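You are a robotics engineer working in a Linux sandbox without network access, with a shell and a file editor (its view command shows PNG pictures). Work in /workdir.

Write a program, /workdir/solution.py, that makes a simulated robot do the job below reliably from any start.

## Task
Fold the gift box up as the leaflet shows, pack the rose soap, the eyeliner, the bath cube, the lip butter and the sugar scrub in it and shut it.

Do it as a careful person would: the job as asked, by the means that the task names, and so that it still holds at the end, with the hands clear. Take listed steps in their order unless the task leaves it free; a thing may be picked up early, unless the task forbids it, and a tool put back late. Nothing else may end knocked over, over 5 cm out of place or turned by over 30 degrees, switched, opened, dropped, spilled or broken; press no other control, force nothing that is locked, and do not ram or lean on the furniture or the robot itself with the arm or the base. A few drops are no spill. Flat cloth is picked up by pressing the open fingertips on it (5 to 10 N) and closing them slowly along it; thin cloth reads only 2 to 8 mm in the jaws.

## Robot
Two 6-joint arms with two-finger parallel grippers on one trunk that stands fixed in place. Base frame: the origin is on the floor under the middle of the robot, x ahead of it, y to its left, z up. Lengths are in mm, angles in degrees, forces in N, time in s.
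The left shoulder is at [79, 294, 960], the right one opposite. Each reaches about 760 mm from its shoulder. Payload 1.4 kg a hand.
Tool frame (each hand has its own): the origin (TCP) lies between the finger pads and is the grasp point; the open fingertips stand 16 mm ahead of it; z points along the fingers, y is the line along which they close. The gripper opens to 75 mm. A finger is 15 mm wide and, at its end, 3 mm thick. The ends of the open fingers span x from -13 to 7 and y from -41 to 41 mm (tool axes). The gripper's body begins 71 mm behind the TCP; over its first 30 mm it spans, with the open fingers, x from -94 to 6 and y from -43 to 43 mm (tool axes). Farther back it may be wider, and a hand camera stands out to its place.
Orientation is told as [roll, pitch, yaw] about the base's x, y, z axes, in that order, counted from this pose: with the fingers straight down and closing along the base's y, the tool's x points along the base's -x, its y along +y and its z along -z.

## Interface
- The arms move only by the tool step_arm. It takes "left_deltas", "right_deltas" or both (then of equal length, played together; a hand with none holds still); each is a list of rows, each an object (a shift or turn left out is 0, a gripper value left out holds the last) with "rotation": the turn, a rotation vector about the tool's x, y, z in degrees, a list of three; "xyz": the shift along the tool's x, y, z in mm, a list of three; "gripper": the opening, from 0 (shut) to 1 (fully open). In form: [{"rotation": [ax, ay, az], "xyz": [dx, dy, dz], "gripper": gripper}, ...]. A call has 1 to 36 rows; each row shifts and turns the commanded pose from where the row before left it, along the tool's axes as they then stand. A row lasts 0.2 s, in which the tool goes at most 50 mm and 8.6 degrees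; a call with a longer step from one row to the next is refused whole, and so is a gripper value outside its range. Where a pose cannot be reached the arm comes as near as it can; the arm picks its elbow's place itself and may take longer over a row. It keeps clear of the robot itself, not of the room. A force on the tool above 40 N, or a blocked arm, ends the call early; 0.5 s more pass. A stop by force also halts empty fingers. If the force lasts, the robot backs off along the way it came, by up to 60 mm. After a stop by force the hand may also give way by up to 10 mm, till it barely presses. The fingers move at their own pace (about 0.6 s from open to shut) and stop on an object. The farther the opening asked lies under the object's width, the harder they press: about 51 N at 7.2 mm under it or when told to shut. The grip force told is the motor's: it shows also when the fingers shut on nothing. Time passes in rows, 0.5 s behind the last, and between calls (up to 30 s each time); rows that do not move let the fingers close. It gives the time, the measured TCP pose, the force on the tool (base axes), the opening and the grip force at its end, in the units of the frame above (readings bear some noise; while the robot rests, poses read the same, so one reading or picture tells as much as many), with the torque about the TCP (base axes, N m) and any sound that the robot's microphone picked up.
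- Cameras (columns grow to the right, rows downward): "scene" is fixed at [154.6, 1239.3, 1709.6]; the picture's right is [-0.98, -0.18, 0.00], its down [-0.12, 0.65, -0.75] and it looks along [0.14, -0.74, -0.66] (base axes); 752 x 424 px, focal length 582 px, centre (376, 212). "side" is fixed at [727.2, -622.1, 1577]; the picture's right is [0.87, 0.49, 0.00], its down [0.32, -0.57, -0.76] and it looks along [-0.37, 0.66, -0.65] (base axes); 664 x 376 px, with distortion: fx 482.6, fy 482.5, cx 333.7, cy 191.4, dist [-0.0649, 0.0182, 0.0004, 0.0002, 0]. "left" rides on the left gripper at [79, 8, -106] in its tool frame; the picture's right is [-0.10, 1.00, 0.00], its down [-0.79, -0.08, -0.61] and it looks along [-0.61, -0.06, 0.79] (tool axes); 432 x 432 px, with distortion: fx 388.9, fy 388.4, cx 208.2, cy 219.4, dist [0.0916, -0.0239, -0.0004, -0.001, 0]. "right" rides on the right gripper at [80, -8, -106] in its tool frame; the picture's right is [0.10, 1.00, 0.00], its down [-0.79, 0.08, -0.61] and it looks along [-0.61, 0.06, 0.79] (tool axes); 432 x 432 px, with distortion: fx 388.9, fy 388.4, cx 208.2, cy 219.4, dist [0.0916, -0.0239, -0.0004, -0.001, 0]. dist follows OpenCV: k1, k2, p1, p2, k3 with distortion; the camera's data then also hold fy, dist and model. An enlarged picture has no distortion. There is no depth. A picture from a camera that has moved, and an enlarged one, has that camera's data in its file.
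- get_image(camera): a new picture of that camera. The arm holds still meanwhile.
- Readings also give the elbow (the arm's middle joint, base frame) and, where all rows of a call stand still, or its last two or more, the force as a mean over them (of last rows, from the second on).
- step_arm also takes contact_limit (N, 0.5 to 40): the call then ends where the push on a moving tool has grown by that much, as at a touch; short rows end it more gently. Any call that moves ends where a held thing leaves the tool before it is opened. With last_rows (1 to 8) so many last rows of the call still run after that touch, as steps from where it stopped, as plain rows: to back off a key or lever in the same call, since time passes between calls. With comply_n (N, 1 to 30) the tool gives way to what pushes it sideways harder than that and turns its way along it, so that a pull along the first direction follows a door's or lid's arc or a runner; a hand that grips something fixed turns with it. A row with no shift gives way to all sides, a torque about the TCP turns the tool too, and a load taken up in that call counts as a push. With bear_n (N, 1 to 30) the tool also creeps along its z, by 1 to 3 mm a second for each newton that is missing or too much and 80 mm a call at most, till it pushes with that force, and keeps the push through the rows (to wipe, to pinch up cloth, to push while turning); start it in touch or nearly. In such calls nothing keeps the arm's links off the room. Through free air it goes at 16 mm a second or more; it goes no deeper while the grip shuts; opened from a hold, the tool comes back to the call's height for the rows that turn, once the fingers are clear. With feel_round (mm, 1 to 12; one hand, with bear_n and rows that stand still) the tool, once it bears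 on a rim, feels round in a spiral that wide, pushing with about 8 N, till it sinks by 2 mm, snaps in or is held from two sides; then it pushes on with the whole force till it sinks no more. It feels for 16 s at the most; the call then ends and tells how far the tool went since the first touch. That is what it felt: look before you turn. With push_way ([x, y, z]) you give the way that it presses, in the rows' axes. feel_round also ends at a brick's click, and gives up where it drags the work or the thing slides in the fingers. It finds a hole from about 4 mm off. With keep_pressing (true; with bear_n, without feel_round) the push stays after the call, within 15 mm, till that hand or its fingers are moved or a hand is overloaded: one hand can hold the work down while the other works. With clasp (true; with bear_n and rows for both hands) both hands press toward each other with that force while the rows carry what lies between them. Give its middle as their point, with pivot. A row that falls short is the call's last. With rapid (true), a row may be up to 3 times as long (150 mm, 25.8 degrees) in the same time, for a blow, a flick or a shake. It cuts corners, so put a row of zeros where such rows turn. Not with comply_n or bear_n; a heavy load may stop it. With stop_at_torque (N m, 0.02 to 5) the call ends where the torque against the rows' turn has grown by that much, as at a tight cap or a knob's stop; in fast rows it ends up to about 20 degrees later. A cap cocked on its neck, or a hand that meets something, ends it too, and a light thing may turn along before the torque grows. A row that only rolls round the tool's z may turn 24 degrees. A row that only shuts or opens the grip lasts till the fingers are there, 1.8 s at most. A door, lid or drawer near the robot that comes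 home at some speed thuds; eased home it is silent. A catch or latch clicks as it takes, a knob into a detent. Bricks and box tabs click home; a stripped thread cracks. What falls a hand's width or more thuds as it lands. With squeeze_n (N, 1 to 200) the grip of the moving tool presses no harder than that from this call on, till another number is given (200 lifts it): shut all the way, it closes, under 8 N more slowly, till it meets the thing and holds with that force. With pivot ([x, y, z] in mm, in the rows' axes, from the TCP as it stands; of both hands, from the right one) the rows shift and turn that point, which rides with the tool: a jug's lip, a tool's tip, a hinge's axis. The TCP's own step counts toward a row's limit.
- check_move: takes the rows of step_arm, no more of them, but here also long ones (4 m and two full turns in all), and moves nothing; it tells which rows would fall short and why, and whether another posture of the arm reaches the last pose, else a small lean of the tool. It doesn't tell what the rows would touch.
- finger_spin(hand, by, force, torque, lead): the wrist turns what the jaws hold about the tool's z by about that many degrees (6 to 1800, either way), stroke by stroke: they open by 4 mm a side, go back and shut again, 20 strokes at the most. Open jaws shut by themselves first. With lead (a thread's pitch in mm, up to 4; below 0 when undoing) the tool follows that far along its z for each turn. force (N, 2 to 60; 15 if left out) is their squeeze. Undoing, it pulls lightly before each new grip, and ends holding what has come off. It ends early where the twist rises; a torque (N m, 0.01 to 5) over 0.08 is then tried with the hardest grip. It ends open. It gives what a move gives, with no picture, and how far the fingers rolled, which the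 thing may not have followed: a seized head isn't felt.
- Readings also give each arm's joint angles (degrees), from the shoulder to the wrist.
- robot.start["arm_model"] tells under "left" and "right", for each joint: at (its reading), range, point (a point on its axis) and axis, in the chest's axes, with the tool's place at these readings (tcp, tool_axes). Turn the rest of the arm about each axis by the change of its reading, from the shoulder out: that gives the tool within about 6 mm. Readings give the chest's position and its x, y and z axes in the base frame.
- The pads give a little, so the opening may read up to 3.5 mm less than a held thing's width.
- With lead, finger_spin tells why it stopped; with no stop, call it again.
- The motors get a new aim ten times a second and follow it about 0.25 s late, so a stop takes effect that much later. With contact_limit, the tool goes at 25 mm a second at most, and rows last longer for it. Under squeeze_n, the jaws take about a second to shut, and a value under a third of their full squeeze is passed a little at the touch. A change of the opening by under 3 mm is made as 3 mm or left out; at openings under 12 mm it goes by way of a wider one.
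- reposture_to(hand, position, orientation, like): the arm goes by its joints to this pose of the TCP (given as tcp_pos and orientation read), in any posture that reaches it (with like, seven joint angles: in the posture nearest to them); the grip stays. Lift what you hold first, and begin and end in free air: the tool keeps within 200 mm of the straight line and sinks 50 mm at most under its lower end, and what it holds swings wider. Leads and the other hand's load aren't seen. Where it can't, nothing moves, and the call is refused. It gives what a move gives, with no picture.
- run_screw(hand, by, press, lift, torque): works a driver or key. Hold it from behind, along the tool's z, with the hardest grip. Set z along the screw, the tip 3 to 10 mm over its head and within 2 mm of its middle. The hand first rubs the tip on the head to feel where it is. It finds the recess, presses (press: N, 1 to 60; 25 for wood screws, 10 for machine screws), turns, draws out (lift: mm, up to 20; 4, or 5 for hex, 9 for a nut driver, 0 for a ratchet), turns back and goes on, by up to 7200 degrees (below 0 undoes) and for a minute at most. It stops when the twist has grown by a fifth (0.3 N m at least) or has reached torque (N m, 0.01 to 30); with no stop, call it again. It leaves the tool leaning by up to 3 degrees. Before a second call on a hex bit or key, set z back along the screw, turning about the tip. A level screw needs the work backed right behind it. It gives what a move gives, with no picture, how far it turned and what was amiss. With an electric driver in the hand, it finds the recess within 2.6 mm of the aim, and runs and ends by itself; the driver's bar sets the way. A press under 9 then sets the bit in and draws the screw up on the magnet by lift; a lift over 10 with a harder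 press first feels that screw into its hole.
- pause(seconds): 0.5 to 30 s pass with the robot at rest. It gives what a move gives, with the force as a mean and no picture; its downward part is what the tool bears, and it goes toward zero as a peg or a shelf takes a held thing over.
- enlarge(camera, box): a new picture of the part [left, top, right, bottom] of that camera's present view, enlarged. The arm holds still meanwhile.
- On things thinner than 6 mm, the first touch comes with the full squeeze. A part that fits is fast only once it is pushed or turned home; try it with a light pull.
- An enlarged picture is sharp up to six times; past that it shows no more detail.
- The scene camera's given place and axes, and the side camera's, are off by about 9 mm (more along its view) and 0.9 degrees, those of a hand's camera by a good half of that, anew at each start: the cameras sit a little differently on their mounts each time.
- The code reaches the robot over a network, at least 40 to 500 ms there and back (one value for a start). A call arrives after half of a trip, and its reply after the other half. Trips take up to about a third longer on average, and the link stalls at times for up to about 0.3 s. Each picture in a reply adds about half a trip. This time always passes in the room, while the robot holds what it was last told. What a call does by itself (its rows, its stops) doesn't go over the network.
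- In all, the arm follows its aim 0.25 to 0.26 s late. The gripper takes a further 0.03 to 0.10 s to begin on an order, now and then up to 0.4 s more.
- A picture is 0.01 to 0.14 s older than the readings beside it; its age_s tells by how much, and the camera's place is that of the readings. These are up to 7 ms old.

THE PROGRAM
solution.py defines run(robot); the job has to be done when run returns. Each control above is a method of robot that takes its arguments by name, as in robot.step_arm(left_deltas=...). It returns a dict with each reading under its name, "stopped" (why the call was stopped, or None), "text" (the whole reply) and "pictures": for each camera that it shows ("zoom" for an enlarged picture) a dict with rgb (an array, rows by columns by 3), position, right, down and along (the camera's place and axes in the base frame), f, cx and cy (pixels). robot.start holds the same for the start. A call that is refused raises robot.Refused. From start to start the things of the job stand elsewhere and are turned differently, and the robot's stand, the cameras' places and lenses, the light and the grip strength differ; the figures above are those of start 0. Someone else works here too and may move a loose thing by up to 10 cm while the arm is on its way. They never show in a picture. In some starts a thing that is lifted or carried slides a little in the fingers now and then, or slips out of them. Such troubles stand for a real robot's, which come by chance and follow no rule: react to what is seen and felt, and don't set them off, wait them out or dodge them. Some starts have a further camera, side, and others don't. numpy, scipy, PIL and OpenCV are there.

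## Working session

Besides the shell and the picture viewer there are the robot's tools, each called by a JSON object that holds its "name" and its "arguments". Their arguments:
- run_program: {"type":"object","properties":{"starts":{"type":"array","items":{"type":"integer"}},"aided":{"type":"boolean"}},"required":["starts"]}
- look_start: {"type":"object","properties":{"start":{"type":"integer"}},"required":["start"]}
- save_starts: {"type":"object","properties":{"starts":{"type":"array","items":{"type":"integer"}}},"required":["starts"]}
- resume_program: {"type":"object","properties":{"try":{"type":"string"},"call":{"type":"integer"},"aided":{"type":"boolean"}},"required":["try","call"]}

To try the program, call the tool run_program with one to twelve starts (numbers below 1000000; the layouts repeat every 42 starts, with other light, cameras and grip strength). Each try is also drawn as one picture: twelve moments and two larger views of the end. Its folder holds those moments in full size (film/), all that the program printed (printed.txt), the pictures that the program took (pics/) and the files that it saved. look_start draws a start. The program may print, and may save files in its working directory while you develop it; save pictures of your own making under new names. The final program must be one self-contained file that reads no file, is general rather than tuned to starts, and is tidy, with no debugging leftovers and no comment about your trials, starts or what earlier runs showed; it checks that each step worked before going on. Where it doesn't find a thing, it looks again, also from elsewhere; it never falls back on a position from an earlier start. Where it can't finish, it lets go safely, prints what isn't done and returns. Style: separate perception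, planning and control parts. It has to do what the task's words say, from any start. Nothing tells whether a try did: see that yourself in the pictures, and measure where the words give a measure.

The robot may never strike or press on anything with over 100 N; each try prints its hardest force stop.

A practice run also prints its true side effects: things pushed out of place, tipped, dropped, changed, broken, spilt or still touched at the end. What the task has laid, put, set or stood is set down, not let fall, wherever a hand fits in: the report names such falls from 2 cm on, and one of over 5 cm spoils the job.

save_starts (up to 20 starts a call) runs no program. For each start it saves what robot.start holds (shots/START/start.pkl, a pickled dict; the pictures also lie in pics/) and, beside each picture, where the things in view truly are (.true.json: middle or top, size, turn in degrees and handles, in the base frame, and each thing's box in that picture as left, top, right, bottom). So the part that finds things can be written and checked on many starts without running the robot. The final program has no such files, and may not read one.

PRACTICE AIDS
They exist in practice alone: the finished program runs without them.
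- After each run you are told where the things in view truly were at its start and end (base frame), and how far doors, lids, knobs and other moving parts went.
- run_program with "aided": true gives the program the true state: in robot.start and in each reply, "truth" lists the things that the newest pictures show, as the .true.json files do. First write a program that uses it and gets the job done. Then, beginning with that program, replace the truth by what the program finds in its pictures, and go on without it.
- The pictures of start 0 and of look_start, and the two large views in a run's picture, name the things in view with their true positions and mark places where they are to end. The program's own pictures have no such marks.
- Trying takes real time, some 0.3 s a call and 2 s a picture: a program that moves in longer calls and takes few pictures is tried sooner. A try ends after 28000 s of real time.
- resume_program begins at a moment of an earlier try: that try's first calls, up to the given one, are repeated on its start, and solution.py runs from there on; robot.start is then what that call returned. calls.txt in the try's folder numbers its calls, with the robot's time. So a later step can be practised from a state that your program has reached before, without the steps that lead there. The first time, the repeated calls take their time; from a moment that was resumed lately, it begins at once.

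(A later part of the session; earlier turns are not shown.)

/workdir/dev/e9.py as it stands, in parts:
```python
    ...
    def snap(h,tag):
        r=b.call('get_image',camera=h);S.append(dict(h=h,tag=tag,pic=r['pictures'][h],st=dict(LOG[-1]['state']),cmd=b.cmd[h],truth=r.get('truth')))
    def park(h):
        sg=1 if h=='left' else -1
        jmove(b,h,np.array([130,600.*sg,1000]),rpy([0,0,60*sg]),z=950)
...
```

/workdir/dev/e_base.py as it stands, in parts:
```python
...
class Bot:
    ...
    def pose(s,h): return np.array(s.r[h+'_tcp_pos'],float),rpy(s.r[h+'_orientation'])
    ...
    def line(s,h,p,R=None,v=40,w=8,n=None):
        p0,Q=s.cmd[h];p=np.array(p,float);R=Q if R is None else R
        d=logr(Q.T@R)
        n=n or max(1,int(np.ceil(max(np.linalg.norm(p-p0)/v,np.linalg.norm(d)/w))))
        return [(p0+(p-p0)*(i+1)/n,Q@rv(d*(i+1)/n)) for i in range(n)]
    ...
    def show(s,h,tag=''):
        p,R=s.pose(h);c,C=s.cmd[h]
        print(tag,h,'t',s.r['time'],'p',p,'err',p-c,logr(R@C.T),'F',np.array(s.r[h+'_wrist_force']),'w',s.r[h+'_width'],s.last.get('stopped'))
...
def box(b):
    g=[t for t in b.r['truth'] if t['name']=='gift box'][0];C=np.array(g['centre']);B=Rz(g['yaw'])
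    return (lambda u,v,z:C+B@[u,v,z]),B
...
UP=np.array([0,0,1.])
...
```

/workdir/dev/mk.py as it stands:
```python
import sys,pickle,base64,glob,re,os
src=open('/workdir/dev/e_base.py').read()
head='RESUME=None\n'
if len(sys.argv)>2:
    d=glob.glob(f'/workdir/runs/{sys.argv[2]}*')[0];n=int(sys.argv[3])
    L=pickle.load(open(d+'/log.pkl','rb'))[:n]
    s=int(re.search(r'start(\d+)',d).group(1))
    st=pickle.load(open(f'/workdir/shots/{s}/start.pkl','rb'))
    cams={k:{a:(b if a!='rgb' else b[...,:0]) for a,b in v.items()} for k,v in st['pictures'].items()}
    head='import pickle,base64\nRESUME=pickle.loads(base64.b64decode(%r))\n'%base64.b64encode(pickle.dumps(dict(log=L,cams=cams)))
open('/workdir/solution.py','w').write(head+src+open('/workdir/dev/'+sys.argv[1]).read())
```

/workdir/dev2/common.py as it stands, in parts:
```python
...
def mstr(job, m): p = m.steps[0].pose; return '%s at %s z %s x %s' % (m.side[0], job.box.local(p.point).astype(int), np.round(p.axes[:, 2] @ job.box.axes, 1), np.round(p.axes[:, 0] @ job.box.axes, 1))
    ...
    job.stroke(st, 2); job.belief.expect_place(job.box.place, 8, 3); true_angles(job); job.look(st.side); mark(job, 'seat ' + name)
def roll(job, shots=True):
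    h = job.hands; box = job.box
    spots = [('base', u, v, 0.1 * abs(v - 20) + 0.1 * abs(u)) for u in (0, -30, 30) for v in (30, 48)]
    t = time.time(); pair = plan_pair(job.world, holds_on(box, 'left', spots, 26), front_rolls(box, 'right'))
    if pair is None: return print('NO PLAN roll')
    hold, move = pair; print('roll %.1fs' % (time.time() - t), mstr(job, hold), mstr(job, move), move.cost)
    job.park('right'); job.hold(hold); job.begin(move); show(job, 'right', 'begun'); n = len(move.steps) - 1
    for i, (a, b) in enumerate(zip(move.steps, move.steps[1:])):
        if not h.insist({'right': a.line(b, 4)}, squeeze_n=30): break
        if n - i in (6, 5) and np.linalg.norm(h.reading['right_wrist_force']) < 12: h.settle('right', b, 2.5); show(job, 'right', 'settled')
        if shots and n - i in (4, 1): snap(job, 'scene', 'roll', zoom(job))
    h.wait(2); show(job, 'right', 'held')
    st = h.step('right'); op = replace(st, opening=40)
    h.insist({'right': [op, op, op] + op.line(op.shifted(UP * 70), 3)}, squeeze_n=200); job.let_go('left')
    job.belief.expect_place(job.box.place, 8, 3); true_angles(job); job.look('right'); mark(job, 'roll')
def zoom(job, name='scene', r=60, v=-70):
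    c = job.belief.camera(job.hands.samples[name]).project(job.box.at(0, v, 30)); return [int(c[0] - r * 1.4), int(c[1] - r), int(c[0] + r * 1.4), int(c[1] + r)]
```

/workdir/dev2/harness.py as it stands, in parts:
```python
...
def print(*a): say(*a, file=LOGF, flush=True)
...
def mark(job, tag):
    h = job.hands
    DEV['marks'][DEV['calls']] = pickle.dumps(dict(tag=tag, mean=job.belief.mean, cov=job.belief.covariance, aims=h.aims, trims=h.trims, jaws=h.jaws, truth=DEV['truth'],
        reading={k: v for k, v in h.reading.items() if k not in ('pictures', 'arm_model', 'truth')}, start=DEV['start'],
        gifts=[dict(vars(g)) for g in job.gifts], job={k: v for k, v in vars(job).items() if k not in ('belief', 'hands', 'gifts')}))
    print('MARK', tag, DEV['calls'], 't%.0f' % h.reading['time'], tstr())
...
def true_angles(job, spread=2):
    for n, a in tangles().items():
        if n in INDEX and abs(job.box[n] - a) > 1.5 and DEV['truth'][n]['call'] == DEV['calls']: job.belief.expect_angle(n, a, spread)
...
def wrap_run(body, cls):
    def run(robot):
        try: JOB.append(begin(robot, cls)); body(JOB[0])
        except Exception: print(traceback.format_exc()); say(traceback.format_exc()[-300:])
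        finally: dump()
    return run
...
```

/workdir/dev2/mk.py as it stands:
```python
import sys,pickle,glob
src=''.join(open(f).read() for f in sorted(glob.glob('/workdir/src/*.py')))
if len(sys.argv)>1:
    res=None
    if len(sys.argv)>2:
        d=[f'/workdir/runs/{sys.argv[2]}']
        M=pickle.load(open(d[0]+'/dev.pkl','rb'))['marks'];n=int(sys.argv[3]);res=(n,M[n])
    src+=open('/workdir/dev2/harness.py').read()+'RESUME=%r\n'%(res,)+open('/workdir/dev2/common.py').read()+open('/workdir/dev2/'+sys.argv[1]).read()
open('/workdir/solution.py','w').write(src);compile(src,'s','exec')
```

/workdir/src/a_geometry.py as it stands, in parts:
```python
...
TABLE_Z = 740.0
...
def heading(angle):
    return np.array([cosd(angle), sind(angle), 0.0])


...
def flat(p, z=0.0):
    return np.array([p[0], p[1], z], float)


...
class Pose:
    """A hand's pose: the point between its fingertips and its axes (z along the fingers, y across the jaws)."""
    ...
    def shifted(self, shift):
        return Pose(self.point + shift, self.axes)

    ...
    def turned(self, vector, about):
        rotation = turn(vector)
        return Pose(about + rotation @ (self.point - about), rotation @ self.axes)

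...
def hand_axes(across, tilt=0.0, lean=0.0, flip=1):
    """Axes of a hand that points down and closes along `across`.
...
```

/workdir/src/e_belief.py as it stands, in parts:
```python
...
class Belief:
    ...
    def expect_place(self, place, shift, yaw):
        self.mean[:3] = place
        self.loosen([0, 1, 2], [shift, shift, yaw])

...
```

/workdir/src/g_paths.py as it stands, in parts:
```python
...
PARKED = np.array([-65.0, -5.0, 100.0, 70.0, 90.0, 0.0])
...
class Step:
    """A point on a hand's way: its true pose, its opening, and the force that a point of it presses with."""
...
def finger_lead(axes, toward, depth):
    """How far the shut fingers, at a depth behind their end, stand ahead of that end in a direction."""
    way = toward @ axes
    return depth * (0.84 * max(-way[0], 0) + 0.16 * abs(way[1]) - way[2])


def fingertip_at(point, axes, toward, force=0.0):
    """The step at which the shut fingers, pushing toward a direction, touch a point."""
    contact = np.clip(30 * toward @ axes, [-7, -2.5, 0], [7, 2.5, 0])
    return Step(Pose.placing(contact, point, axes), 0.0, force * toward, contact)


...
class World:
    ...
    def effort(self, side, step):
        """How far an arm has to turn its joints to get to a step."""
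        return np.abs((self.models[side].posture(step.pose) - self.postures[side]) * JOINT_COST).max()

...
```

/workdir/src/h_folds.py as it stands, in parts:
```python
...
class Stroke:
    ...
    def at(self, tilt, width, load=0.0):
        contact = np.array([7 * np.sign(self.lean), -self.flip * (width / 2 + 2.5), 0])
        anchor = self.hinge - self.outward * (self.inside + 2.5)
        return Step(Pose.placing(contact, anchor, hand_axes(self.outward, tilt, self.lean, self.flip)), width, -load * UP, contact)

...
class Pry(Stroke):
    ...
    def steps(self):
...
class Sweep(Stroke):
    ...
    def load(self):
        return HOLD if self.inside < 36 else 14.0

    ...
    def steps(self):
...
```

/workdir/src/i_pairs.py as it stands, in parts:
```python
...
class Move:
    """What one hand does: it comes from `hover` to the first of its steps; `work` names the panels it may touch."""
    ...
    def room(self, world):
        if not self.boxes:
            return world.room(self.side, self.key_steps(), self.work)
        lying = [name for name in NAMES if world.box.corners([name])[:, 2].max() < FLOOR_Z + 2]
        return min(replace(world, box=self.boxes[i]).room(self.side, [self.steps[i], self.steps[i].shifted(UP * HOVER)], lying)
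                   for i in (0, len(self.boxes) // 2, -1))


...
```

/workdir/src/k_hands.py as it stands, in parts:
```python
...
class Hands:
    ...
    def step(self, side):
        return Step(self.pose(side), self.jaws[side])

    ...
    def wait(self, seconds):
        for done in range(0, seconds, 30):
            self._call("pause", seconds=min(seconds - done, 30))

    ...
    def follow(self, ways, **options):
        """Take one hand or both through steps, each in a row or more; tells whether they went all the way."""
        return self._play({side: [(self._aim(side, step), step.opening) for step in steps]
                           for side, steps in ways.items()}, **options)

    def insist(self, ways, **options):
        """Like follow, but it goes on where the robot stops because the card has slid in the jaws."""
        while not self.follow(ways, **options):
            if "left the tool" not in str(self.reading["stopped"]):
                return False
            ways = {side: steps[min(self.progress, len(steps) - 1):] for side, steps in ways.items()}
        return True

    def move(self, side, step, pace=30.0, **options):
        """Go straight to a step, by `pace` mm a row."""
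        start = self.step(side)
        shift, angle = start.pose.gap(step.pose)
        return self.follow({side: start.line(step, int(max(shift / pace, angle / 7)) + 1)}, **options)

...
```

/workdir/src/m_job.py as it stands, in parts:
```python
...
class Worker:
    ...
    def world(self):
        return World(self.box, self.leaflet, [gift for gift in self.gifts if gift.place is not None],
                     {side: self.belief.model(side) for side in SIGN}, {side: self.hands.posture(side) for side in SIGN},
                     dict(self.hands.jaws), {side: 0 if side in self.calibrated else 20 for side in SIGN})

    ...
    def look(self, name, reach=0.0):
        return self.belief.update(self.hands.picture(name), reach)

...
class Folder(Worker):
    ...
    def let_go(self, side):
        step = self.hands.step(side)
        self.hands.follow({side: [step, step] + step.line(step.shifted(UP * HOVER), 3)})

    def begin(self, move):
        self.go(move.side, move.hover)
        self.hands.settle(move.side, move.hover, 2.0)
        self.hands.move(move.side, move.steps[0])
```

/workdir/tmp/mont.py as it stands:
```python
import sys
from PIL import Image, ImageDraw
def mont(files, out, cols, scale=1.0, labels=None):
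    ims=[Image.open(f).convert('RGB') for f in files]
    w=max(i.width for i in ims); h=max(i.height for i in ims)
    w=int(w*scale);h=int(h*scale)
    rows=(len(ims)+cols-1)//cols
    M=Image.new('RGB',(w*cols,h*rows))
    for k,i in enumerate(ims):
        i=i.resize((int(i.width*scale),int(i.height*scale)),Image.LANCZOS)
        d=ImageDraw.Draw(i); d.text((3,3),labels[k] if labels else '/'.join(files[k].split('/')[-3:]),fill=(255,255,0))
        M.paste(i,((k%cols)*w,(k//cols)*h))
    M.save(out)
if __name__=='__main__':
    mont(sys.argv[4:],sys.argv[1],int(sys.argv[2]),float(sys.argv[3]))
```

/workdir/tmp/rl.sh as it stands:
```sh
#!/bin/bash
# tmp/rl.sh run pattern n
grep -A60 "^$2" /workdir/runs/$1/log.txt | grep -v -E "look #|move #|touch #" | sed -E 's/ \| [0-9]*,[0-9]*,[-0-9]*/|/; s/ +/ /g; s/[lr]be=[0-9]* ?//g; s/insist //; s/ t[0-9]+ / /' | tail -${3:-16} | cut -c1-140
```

```bash
cd /workdir
grep MARK runs/036_start4/log.txt | cut -c1-60; grep -B3 -A8 "#143" runs/036_start4/log.txt | cut -c1-150 | head -24
python3 - <<'E'
s=open('dev2/common.py').read()
s=s.replace("def roll(job, shots=True):","def roll(job, shots=False, finish=None):")
s=s.replace("h.wait(2); show(job, 'right', 'held')\n","h.wait(2); show(job, 'right', 'held'); job.let_go('left'); job.park('left'); job.last = move.steps[-1].pose.point, move.steps[-1].pose.axes; mark(job, 'pinched')\n    if finish: finish(job)\n")
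s=s.replace("squeeze_n=200); job.let_go('left')\n","squeeze_n=200)\n")
open('dev2/common.py','w').write(s)
E
cat > dev2/x7.py <<'E'
def finish(job):
    h = job.hands; box = job.box
    def do(tag, tilt, force, sq, z=None):
        here = h.step('right'); p = Pose(flat(here.pose.point, z + TABLE_Z if z else here.pose.point[2]), job.last[1]).turned(-box.axes[:, 0] * tilt, here.pose.point)
        st = Step(p, 0, -force * UP); h.insist({'right': here.line(st, 4) + [st] * 2}, squeeze_n=sq); print(tag)
    do('relax', 0, 0, 11)
    do('tilt', 10, 0, 11)
    do('lower', 10, 12, 11, 14)
    do('press', 10, 22, 22)
    snap(job, 'scene', 'roll', zoom(job, r=40))
    do('press more', 14, 30, 35)
def body(job):
    roll(job, finish=finish); snap(job, 'scene', 'roll', zoom(job, r=40))
run = wrap_run(body, Folder)
E
python3 dev2/mk.py x7.py 036_start4 218 && python3 tmp/fake.py 4 && tail -14 tmp/log.txt | cut -c1-100
```

```text
MARK calibrated 22 t54 408,129,10 
MARK inner 31 t78 407,140,11 inn=19
MARK left side 101 t214 409,118,9 inn=19 ls=83
MARK right side 132 t296 402,119,9 inn=19 ls=82 rbe=-4 rfe=-
MARK left back ear 147 t330 415,118,4 inn=19 lbe=10 ls=83 rf
MARK left back ear 161 t353 415,118,4 inn=19 lbe=85 ls=77 rb
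MARK right back ear 173 t376 415,118,4 inn=19 lbe=85 rbe=85 
MARK right front ear 185 t402 415,119,4 inn=13 lbe=85 ls=77 
MARK left front ear 199 t431 415,119,4 inn=13 lbe=85 lfe=91 
MARK seat left side 210 t456 418,120,4 lbe=85 lfe=91 ls=83 r
MARK seat right side 218 t472 418,120,4 lbe=85 lfe=91 ls=83 
MARK roll 257 t531 418,120,4 fro=52 inn=70 lbe=85 lfe=88 ls=
  move #135 t308 r [   2.9 -119.2   13.2] tilt-0.1 F [-2 -2  1] w0.0/0 g42 | 402,119,9 inn=19 ls=82 rbe=-4 rfe=-3 rs=84
  touch #138 t312 r [   1.9 -119.9    6.4] tilt-0.1 F [ 4  4 11] w0.0/0 g41 | 402,119,9 inn=19 ls=82 rfe=-3 rs=84
  hold #139 t313 r [   2.8 -121.     7. ] tilt-0.0 F [ 0 -1 23] w0.0/0 g41 | 402,119,9 inn=19 ls=82 rfe=-3 rs=84
  ear #143 t323 l [-80.6  74.5  21.3] tilt7.7 F [-4  3  2] w0.0/0 g45 | 403,116,9 T1 bac=-4 inn=19 lbe=14 ls=110 rfe=-3 rs=84
  peak #144 t326 l [-80.6  68.   20.4] tilt7.0 F [-4  2  2] w0.0/0 g45 | 403,116,9 T1 bac=-4 inn=19 lbe=14 ls=112 rfe=-3 rs=84
  ear #145 t328 l [-41.4  97.3  80.4] tilt-1.4 F [ 0  0 -1] w0.0/0 g45 | 415,118,4 inn=19 lbe=10 ls=83 rfe=-3 rs=84
  let_go #146 t330 r [   1.3 -123.6   76.3] tilt0.5 F [-3 -4  0] w0.0/0 g42 | 415,118,4 inn=19 lbe=10 ls=83 rfe=-3 rs=84
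  look #147 left 0.94 [-2.4  1.1 -0.1] 
MARK left back ear 147 t330 415,118,4 inn=19 lbe=10 ls=83 rfe=-3 rs=84
ear left back ear 0.5s r at [   0 -120    3] z [ 0.  0. -1.] x [-0.9 -0.4  0. ] l at [-104  116   10] z [ 0.3  0.  -1. ] x [-0. -1. -0.] 2
  move #149 t333 r [   1.  -120.5   12.5] tilt0.0 F [-2 -2  0] w0.0/0 g42 | 415,118,4 inn=19 lbe=10 ls=83 rfe=-3 rs=84
  touch #152 t337 r [   0.7 -119.5    6.4] tilt0.1 F [ 5  4 10] w0.0/0 g41 | 415,118,4 inn=19 lbe=10 ls=83 rfe=-3 rs=84
  let_go #250 t516 l [13.3 69.  46.6] tilt-2.9 F [-5  2  0] w0.0/0 g0 | 418,120,4 
MARK pinched 251 t521 418,120,4 
  insist #252 t523 r [-12.3 -98.7  13.7] tilt1.7 F [ 0 -1  0] w0.0/0 g41 | 418,120,4 
relax
  insist #253 t525 r [ -12.9 -108.    14.1] tilt11.7 F [ 0 -1  0] w0.0/0 g41 | 418,120,4 
tilt
  insist #254 t527 r [ -22.4 -115.7    2. ] tilt10.8 F [ 0 -1  0] w0.0/0 g41 | 418,120,4 
lower
  insist #255 t529 r [ -39.5 -122.2  -18.9] tilt10.0 F [ 0 -1  0] w0.0/0 g41 | 418,120,4 
press
  insist #257 t531 r [ -61.4 -119.9  -46.8] tilt11.2 F [ 0 -1  0] w0.0/0 g41 | 418,120,4 
press more
  insist #258 t533 r [ -61.5 -128.4   23.7] tilt12.9 F [ 0 -1  0] w40.0/40 g41 | 418,120,4 
MARK roll 258 t533 418,120,4 
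```

{"name": "resume_program", "arguments": {"try": "036_start4", "call": 218, "aided": true}}

```text
start 4: the program ran to its end; ended at 543 s after 42 calls; force stops 0; side effects: gift front is still touched; gift inner is still touched; picture: runs/037_start4/film.png
truly, at the start (base frame, mm): gift box middle [408.0, 129.0, 741.0], turned 10.0 degrees; rose soap middle [372.0, -152.0, 750.0], turned -37.0 degrees; gift box inside top [408.0, 131.0, 743.0], turned 10.0 degrees; eyeliner middle [457.0, -295.0, 749.0], turned -119.0 degrees; bath cube middle [518.0, -200.0, 750.0], turned 8.0 degrees; lip butter middle [617.0, -216.0, 749.0], turned -14.0 degrees; sugar scrub middle [325.0, -222.0, 750.0], turned 90.0 degrees; gift box left side middle [301.0, 111.0, 741.0], turned to -0.0 degrees (shut 90.0, open 0.0); gift box left front ear middle [321.0, 0.0, 741.0], turned to -0.0 degrees (shut 90.0, open 0.0); gift box front wall middle [428.0, 18.0, 741.0], turned to -0.0 degrees (shut 90.0, open 0.0); gift box left back ear middle [282.0, 221.0, 741.0], turned to 0.0 degrees (shut 90.0, open 0.0); gift box wall top middle [433.0, -12.0, 741.0], turned to -0.0 degrees (shut 90.0, open 0.0); gift box back wall middle [388.0, 241.0, 741.0], turned to -0.0 degrees (shut 90.0, open 0.0); gift box inner wall middle [438.0, -41.0, 741.0], turned to -0.0 degrees (shut 90.0, open 0.0); gift box right side middle [514.0, 148.0, 741.0], turned to -0.0 degrees (shut 90.0, open 0.0); gift box right front ear middle [534.0, 37.0, 741.0], turned to -0.0 degrees (shut 90.0, open 0.0)
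truly, at the end (base frame, mm): gift box middle [430.0, 90.0, 785.0], turned 5.0 degrees; rose soap middle [372.0, -152.0, 750.0], turned -37.0 degrees; gift box inside top [430.0, 92.0, 786.0], turned 5.0 degrees; eyeliner middle [457.0, -295.0, 749.0], turned -119.0 degrees; bath cube middle [518.0, -200.0, 750.0], turned 8.0 degrees; lip butter middle [617.0, -216.0, 749.0], turned -14.0 degrees; sugar scrub middle [325.0, -222.0, 750.0], turned 90.0 degrees; gift box inner wall middle [436.0, 32.0, 837.0], turned to 100.7 degrees (shut 90.0, open 0.0); gift box front wall middle [438.0, 10.0, 830.0], turned to 87.4 degrees (shut 90.0, open 0.0); gift box wall top middle [437.0, 17.0, 858.0], turned to 40.9 degrees (shut 90.0, open 0.0); gift box left front ear middle [384.0, 10.0, 830.0], turned to 89.3 degrees (shut 90.0, open 0.0); gift box right front ear middle [491.0, 19.0, 830.0], turned to 89.3 degrees (shut 90.0, open 0.0); gift box left side middle [347.0, 88.0, 811.0], turned to 87.0 degrees (shut 90.0, open 0.0); gift box right side middle [513.0, 103.0, 811.0], turned to 87.0 degrees (shut 90.0, open 0.0); gift box left back ear middle [369.0, 175.0, 795.0], turned to 85.0 degrees (shut 90.0, open 0.0); gift box right back ear middle [476.0, 185.0, 795.0], turned to 84.2 degrees (shut 90.0, open 0.0)
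truly, parts that move: gift box left side turns from 90 (shut) to 0 (open) degrees: -0 at the start, -0 to 139.4 on the way, 87 at the end; gift box left front ear turns from 90 (shut) to 0 (open) degrees: -0 at the start, -6.7 to 161.6 on the way, 89.3 at the end; gift box front wall turns from 90 (shut) to 0 (open) degrees: -0 at the start, -2.6 to 91.1 on the way, 87.4 at the end; gift box left back ear turns from 90 (shut) to 0 (open) degrees: 0 at the start, -6.8 to 152.1 on the way, 85 at the end; gift box wall top turns from 90 (shut) to 0 (open) degrees: -0 at the start, -4 to 61.8 on the way, 40.9 at the end; gift box back wall turns from 90 (shut) to 0 (open) degrees: -0 at the start, -4.5 to 0.7 on the way, 0 at the end; gift box inner wall turns from 90 (shut) to 0 (open) degrees: -0 at the start, -0 to 121.2 on the way, 100.7 at the end; gift box right side turns from 90 (shut) to 0 (open) degrees: -0 at the start, -0 to 144.7 on the way, 87 at the end
```

```bash
cd /workdir; ls runs | tail -2; d=$(ls runs | tail -1); tmp/rl.sh $d roll 26; head -3 runs/$d/calls.txt; tail -2 runs/$d/calls.txt
```

```text
036_start41
037_start4
 #237 r [ -14.5 -159.4 56.4] tilt-54.7 F [ 1 0 -1] w60.5/60 g0| fro=48 inn=19 lfe=91 rfe=89 rs=85 top=2
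 #238 r [ -14.2 -125.4 70.6] tilt-55.4 F [ 2 -1 -2] w60.5/60 g0| fro=68 inn=21 lfe=91 rfe=89 rs=85 top=3
 #239 r [-15.1 -91.1 72.9] tilt55.7 F [-2 -2 1] w60.5/60 g0| fro=86 inn=25 lfe=91 rfe=89 rs=85 top=5
 #240 r [-15.5 -72.9 66.1] tilt49.2 F [ 0 -3 0] w53.4/54 g0| fro=91 inn=38 lfe=95 rfe=97 rs=85 top=13
 settled #242 r [-12.6 -72.8 65.7] tilt-48.5 F [-3 -2 1] w53.6/54 g0| fro=91 inn=40 lfe=95 rfe=97 rs=85 top=13
 #243 r [-13. -67.8 58.1] tilt-23.5 F [-4 -3 3] w49.6/49 g0| fro=91 inn=46 lfe=97 rfe=100 rs=84 top=35
 settled #244 r [-12.5 -68.8 54.2] tilt-23.4 F [-2 -2 4] w49.6/49 g0| fro=91 inn=46 lfe=97 rfe=100 rs=84 top=40
 #245 r [ -9.1 -65.4 43.8] tilt-0.5 F [-4 -3 5] w44.5/43 g0| fro=91 inn=78 lfe=94 rfe=95 rs=84 top=39
 #246 r [ -7.3 -70.8 36.5] tilt-0.2 F [-4 -2 17] w32.0/31 g13| fro=91 inn=102 lfe=92 rfe=92 rs=84 top=34
 #247 r [ -8.1 -77.1 29.7] tilt-0.5 F [-5 -2 25] w21.1/15 g23| fro=89 inn=113 lfe=90 rfe=90 rs=86 top=43
 #248 r [ -6.9 -83. 17.1] tilt0.8 F [-3 0 6] w8.5/0 g29| fro=90 inn=121 lfe=90 rfe=90 rs=88 top=58
 held #249 r [ -6.9 -83. 17.1] tilt0.8 F [-3 0 6] w8.5/0 g29| fro=90 inn=121 lfe=90 rfe=90 rs=88 top=59
 let_go #250 l [28.1 43.1 74.5] tilt-0.9 F [ 0 0 -1] w0.0/0 g41| fro=90 inn=120 lfe=90 ls=88 rfe=90 rs=88 top=59
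MARK pinched 251 418,120,4 fro=90 inn=120 lfe=90 ls=88 rfe=90 rs=88 top=59
 #252 r [ -3.6 -85.6 17.3] tilt1.0 F [-3 0 6] w8.8/0 g13| fro=90 inn=120 lfe=90 ls=88 rfe=90 rs=88 top=60
relax
 #253 r [ 3.4 -86.2 17.6] tilt9.7 F [-2 -2 4] w13.3/0 g15| fro=90 inn=119 lfe=90 ls=88 rfe=90 rs=88 top=60
tilt
 #254 r [ 5. -87.4 16.4] tilt10.2 F [-3 -2 19] w13.9/0 g15| fro=90 inn=119 lfe=90 ls=88 rfe=90 rs=88 top=61
lower
 #255 r [ 3.4 -88.1 13.6] tilt9.7 F [-2 -2 27] w13.4/0 g21| fro=90 inn=119 lfe=90 ls=88 rfe=90 rs=88 top=61
press
 #257 r [ -0.2 -88.5 8.5] tilt12.0 F [ 2 -3 34] w15.0/0 g38| fro=90 inn=118 lfe=90 ls=88 rfe=90 rs=88 top=62
press more
 #258 r [ 1.8 -99.1 72.9] tilt14.5 F [1 1 0] w40.1/40 g0| T12 fro=87 inn=101 lfe=89 ls=87 rfe=89 rs=87 top=41
MARK roll 259 430,90,5 T12 fro=87 inn=101 lfe=89 ls=87 rfe=89 rs=87 top=41
1 3.3 s step_arm
2 3.6 s get_image
3 8.4 s step_arm
259 542.1 s get_image
260 542.7 s enlarge
```

```bash
cd /workdir; python3 tmp/mont.py tmp/m.png 2 1 runs/037_start4/s00*_roll.png runs/036_start4/s00*_roll.png; python3 - <<'E'
import pickle
D=pickle.load(open('/workdir/runs/037_start4/dev.pkl','rb'))
for l in D['log']:
    if l['call'] in (249,252,253,254,255,257):
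        print(l['call'],[(t['name'][9:],t['now']) for t in l['r']['truth'] if 'now' in t and 'back' not in t['name']])
for t in [l for l in D['log'] if l['call']==257][0]['r']['truth']:
    if 'gift box' in t['name'] and 'back' not in t['name']: print(t)
print([l for l in D['log'] if l['call']==257][0]['r']['text'][:900])
E
```

```text
249 [('inner wall', 120.6), ('front wall', 90.5), ('wall top', 58.8), ('left front ear', 90.0), ('right front ear', 90.0), ('right side', 87.7)]
252 [('inner wall', 119.5), ('front wall', 90.5), ('wall top', 60.0), ('left front ear', 90.0), ('right front ear', 90.0), ('left side', 87.9), ('right side', 87.9)]
253 [('inner wall', 119.1), ('front wall', 90.5), ('wall top', 60.4), ('left front ear', 90.0), ('right front ear', 90.0), ('left side', 87.9), ('right side', 87.9)]
254 [('front wall', 90.5), ('inner wall', 118.9), ('wall top', 60.6), ('left front ear', 90.0), ('right front ear', 90.0), ('left side', 88.0), ('right side', 88.0)]
255 [('front wall', 90.5), ('inner wall', 118.6), ('wall top', 60.9), ('left front ear', 90.0), ('right front ear', 90.0), ('left side', 88.0), ('right side', 88.0)]
257 [('front wall', 90.5), ('inner wall', 117.8), ('wall top', 61.8), ('left front ear', 90.0), ('right front ear', 90.0), ('left side', 88.0), ('right side', 88.0)]
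{'name': 'gift box', 'centre': [427.0, 119.0, 741.0], 'size': [163.0, 173.0, 3.0], 'yaw': 6.0, 'tilt': 0, 'foot_top_z': [740.0, 743.0]}
{'name': 'gift box inside', 'top': [426.0, 121.0, 743.0], 'size': [136.0, 136.0], 'yaw': 6.0}
{'name': 'gift box front wall', 'centre': [435.0, 33.0, 768.0], 'moves': 'turns', 'axis': [-0.99, -0.1, 0.0], 'pivot': [435.0, 33.0, 741.0], 'now': 90.5, 'shut_open': [90.0, 0.0]}
{'name': 'gift box inner wall', 'centre': [435.0, 40.0, 771.0], 'handles': [[435.0, 39.0, 753.0]], 'moves': 'turns', 'axis': [-0.99, -0.1, 0.0], 'pivot': [435.0, 40.0, 798.0], 'now': 117.8, 'shut_open': [90.0, 0.0]}
{'name': 'gift box wall top', 'centre': [435.0, 37.0, 796.0], 'moves': 'turns', 'axis': [-0.99, -0.1, 0.0], 'pivot': [435.0, 34.0, 794.0], 'now': 61.8, 'shut_open': [90.0, 0.0]}
{'name': 'gift box left front ear', 'centre': [382.0, 31.0, 769.0], 'handles': [[405.0, 33.0, 759.0]], 'moves': 'turns', 'axis': [-0.03, 0.0, 1.0], 'pivot': [353.0, 28.0, 769.0], 'now': 90.0, 'shut_open': [90.0, 0.0]}
{'name': 'gift box right front ear', 'centre': [488.0, 42.0, 769.0], 'handles': [[465.0, 40.0, 766.0]], 'moves': 'turns', 'axis': [-0.03, 0.0, -1.0], 'pivot': [517.0, 45.0, 769.0], 'now': 90.0, 'shut_open': [90.0, 0.0]}
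{'name': 'gift box left side', 'centre': [345.0, 111.0, 768.0], 'moves': 'turns', 'axis': [-0.1, 0.99, 0.0], 'pivot': [346.0, 111.0, 741.0], 'now': 88.0, 'shut_open': [90.0, 0.0]}
{'name': 'gift box right side', 'centre': [509.0, 128.0, 768.0], 'moves': 'turns', 'axis': [0.1, -0.99, 0.0], 'pivot': [508.0, 128.0, 741.0], 'now': 88.0, 'shut_open': [90.0, 0.0]}
time: 539.3
left_tcp_pos: [173.1, 542.3, 1014.3]
left_orientation: [-0.1, -15.1, 64.6]
left_wrist_force: [1.0, 0.5, 0.5]
left_mean force: [0.64, 0.93, 0.6]
left_moment: [0.01, 0.0, 0.0]
left_width: 0.0
left_grip_force: 41.0
left_joint angles: [-65.0, -4.9, 0.0, 100.7, 69.1, 89.8, -0.4]
left_elbow: [59.0, 298.0, 1223.0]
right_tcp_pos: [415.5, 37.4, 760.1]
right_orientation: [-12.8, -12.1, 7.7]
right_wrist_force: [2.5, -2.6, 34.0]
right_mean force: [1.56, -3.93, 34.24]
right_moment: [1.57, 0.05, 0.19]
right_width: 15.0
right_grip_force: 38.3
right_joint angles: [46.2, 70.9, 0.0, 43.0, 64.7, 107.4, 39.6]
right_elbow: [247.2, -106.0, 1045.9]
right joints allow a turn about the tool's z of: [70.0, -160.0]
chest position: [-0.4, -0.1, 960.1]
chest axes: [[1.0, 0.0, 0.0004], [0.0, 1.0, 0.0002], [-0.0004, -0.0002, 1.0]]
```

View /workdir/tmp/m.png

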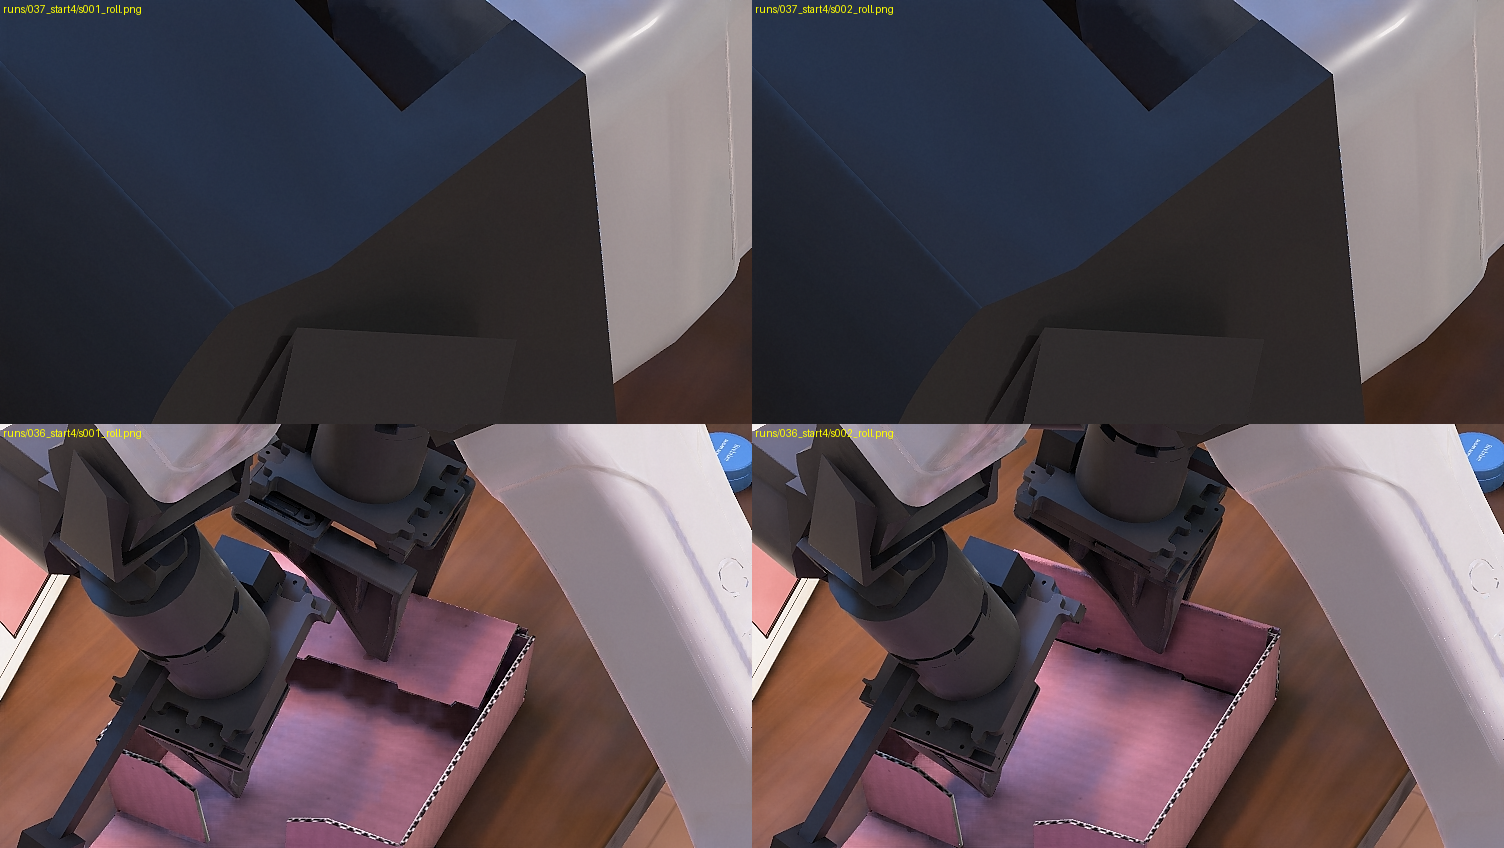

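```bash
cd /workdir
cat > dev2/x8.py <<'E'
def body(job):
    h = job.hands; box = job.box
    def do(tag, tilt, force, sq, z=None):
        here = h.step('right'); p = Pose(flat(here.pose.point, z + TABLE_Z if z else here.pose.point[2]), job.last[1]).turned(-box.axes[:, 0] * tilt, here.pose.point)
        st = Step(p, 0, -force * UP); h.insist({'right': here.line(st, 4) + [st] * 2}, squeeze_n=sq); print(tag)
    do('relax', 0, 5, 14)
    for s in (-1, 1):
        best = None; box = job.box; inward = -s * box.axes[:, 0]
        for v, yaw, lean in itertools.product((40, 0, 65), range(0, 360, 30), (0, 15, -15, 30)):
            ax = hand_axes(heading(yaw), 0, lean); lead = max(finger_lead(ax, inward, 12), 0)
            steps = [fingertip_at(box.at(s * (u + lead), v, 44), ax, inward, f) for u, f in ((98, 0), (86, 0), (83, 2), (82, 4), (82, 6))]
            m = Move('left', steps[0].shifted(UP * 60), steps, ('left side', 'right side'), lead + 0.3 * abs(lean) + 0.1 * abs(v - 40) + 0.05 * job.world.effort('left', steps[0]))
            if (best is None or m.cost < best.cost) and m.room(job.world) > 0: best = m
        if best is None: print('NO PUSH'); continue
        print('push', mstr(job, best)); job.begin(best); h.follow({'left': best.steps + best.steps[-1:] * 2}); h.follow({'left': best.steps[::-1] + [best.hover]})
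    do('after', 0, 0, 11)
    do('tilt', 6, 15, 14, 14)
    do('press', 6, 28, 28)
    do('back', 0, 0, 28)
    st = h.step('right'); op = replace(st, opening=30)
    h.insist({'right': [op, op, op]}, squeeze_n=200); op = replace(st, opening=60); h.insist({'right': [op] * 3 + op.line(op.shifted(UP * 70), 3)})
    true_angles(job); job.belief.expect_place(job.box.place, 8, 3); job.look('right'); mark(job, 'roll')
run = wrap_run(body, Folder)
E
python3 dev2/mk.py x8.py 037_start4 251 && python3 tmp/fake.py 4 && tail -24 tmp/log.txt | cut -c1-100 | grep -v insist
```

```text
relax
push l at [-103   62   44] z [ 0.  0. -1.] x [-0.1 -1.   0. ]
  move #255 t536 l [-102.1   62.7   43.4] tilt-0.0 F [1 1 1] w0.0/0 g41 | 418,120,4 
  body #256 t538 l [-57.6  61.5  47.3] tilt-6.0 F [1 1 1] w0.0/0 g41 | 418,120,4 
  body #257 t540 l [-103.4   63.   104. ] tilt0.0 F [1 1 1] w0.0/0 g41 | 418,120,4 
push l at [108  66  45] z [ 0.3 -0.  -1. ] x [-1.   0.1 -0.3]
  body #261 t548 l [66.2 66.2 41. ] tilt-0.7 F [1 1 1] w0.0/0 g41 | 418,120,4 
  body #262 t550 l [108.   66.7 105.8] tilt0.0 F [1 1 1] w0.0/0 g41 | 418,120,4 
after
tilt
press
back
MARK roll 268 t561 418,120,4 
```

{"name": "resume_program", "arguments": {"try": "037_start4", "call": 251, "aided": true}}

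```text
start 4: the program ran to its end; ended at 565 s after 18 calls; force stops 0; side effects: none; picture: runs/038_start4/film.png
truly, at the start (base frame, mm): gift box middle [408.0, 129.0, 741.0], turned 10.0 degrees; rose soap middle [372.0, -152.0, 750.0], turned -37.0 degrees; gift box inside top [408.0, 131.0, 743.0], turned 10.0 degrees; eyeliner middle [457.0, -295.0, 749.0], turned -119.0 degrees; bath cube middle [518.0, -200.0, 750.0], turned 8.0 degrees; lip butter middle [617.0, -216.0, 749.0], turned -14.0 degrees; sugar scrub middle [325.0, -222.0, 750.0], turned 90.0 degrees; gift box left side middle [301.0, 111.0, 741.0], turned to -0.0 degrees (shut 90.0, open 0.0); gift box left front ear middle [321.0, 0.0, 741.0], turned to -0.0 degrees (shut 90.0, open 0.0); gift box front wall middle [428.0, 18.0, 741.0], turned to -0.0 degrees (shut 90.0, open 0.0); gift box left back ear middle [282.0, 221.0, 741.0], turned to 0.0 degrees (shut 90.0, open 0.0); gift box wall top middle [433.0, -12.0, 741.0], turned to -0.0 degrees (shut 90.0, open 0.0); gift box back wall middle [388.0, 241.0, 741.0], turned to -0.0 degrees (shut 90.0, open 0.0); gift box inner wall middle [438.0, -41.0, 741.0], turned to -0.0 degrees (shut 90.0, open 0.0); gift box right side middle [514.0, 148.0, 741.0], turned to -0.0 degrees (shut 90.0, open 0.0); gift box right front ear middle [534.0, 37.0, 741.0], turned to -0.0 degrees (shut 90.0, open 0.0)
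truly, at the end (base frame, mm): gift box middle [425.0, 105.0, 741.0], turned 6.0 degrees; rose soap middle [372.0, -152.0, 750.0], turned -37.0 degrees; gift box inside top [425.0, 107.0, 743.0], turned 6.0 degrees; bath cube middle [518.0, -200.0, 750.0], turned 8.0 degrees; lip butter middle [617.0, -216.0, 749.0], turned -14.0 degrees; sugar scrub middle [325.0, -222.0, 750.0], turned 90.0 degrees; gift box inner wall middle [434.0, 10.0, 800.0], turned to 70.5 degrees (shut 90.0, open 0.0); gift box wall top middle [436.0, -14.0, 787.0], turned to 34.6 degrees (shut 90.0, open 0.0); gift box front wall middle [435.0, 3.0, 763.0], turned to 51.9 degrees (shut 90.0, open 0.0); gift box left front ear middle [377.0, 16.0, 771.0], turned to 88.3 degrees (shut 90.0, open 0.0); gift box right front ear middle [487.0, 27.0, 771.0], turned to 88.2 degrees (shut 90.0, open 0.0); gift box right back ear middle [471.0, 196.0, 771.0], turned to 84.2 degrees (shut 90.0, open 0.0); gift box right side middle [508.0, 113.0, 768.0], turned to 84.8 degrees (shut 90.0, open 0.0); gift box left side middle [340.0, 97.0, 768.0], turned to 83.1 degrees (shut 90.0, open 0.0); gift box back wall middle [414.0, 218.0, 741.0], turned to -0.0 degrees (shut 90.0, open 0.0); box leaflet middle [687.0, 223.0, 873.0], turned -73.0 degrees
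truly, parts that move: gift box left side turns from 90 (shut) to 0 (open) degrees: -0 at the start, -0 to 88 on the way, 83.1 at the end; gift box left front ear turns from 90 (shut) to 0 (open) degrees: -0 at the start, -0 to 97 on the way, 88.3 at the end; gift box front wall turns from 90 (shut) to 0 (open) degrees: -0 at the start, -0 to 91.1 on the way, 51.9 at the end; gift box left back ear turns from 90 (shut) to 0 (open) degrees: 0 at the start, 0 to 85.3 on the way, 85.3 at the end; gift box wall top turns from 90 (shut) to 0 (open) degrees: -0 at the start, -0.3 to 61.4 on the way, 34.6 at the end; gift box back wall turns from 90 (shut) to 0 (open) degrees: -0 at the start, -0.1 to -0 on the way, -0 at the end; gift box inner wall turns from 90 (shut) to 0 (open) degrees: -0 at the start, -0 to 121.2 on the way, 70.5 at the end; gift box right side turns from 90 (shut) to 0 (open) degrees: -0 at the start, -0 to 88.1 on the way, 84.8 at the end
```

```bash
cd /workdir; d=$(ls runs | tail -1); echo $d; tmp/rl.sh $d " " 26
```

```text
038_start4
 #252 r [ -7.2 -83.7 16.7] tilt0.4 F [-3 2 10] w8.8/0 g13| fro=90 inn=119 lfe=90 ls=88 rfe=90 rs=88 top=60
relax
push l at [-103 62 44] z [ 0. 0. -1.] x [-0.1 -1. 0. ]
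 body #256 l [-79.8 63.5 43.6] tilt-1.5 F [-3 -1 1] w0.0/0 g41| fro=90 inn=119 lfe=90 ls=88 rfe=90 rs=88 top=61
 body #257 l [-106. 62.3 101.3] tilt0.5 F [ 0 0 -1] w0.0/0 g41| fro=90 inn=119 lfe=90 ls=88 rfe=90 rs=88 top=61
push l at [108 66 45] z [ 0.3 -0. -1. ] x [-1. 0.1 -0.3]
 body #261 l [91.8 66.6 45.8] tilt0.7 F [3 2 3] w0.0/0 g41| fro=90 inn=119 lfe=90 ls=88 rfe=90 rs=88 top=61
 body #262 l [108.7 64.2 103.9] tilt0.3 F [-1 0 -1] w0.0/0 g41| fro=90 inn=119 lfe=90 ls=88 rfe=90 rs=88 top=61
 #263 r [ 0.1 -92.6 16.1] tilt1.4 F [0 1 4] w8.8/0 g14| fro=90 inn=119 lfe=90 ls=88 rfe=90 rs=88 top=61
after
 #264 r [ -1.1 -92. 9.2] tilt5.6 F [-1 -1 16] w11.2/0 g13| fro=90 inn=119 lfe=90 ls=88 rfe=90 rs=88 top=61
tilt
 #265 r [ -3.4 -93.9 1.8] tilt5.9 F [-2 -3 30] w10.5/0 g26| fro=90 inn=118 lfe=90 ls=88 rfe=90 rs=88 top=61
press
 #266 r [ -0.1 -92.3 7. ] tilt0.4 F [-4 0 11] w8.7/0 g28| fro=90 inn=118 lfe=90 ls=88 rfe=90 rs=88 top=61
back
 #267 r [ 1.1 -97.7 6.3] tilt2.0 F [0 1 4] w29.6/30 g0| fro=89 inn=112 lfe=90 ls=88 rfe=90 rs=88 top=53
 #268 r [ 2.1 -102.4 69.9] tilt3.4 F [-1 -1 0] w59.7/60 g0| fro=52 inn=70 lfe=88 ls=83 rfe=88 rs=85 top=35
MARK roll 269 425,105,6 fro=52 inn=70 lfe=88 ls=83 rfe=88 rs=85 top=35
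```

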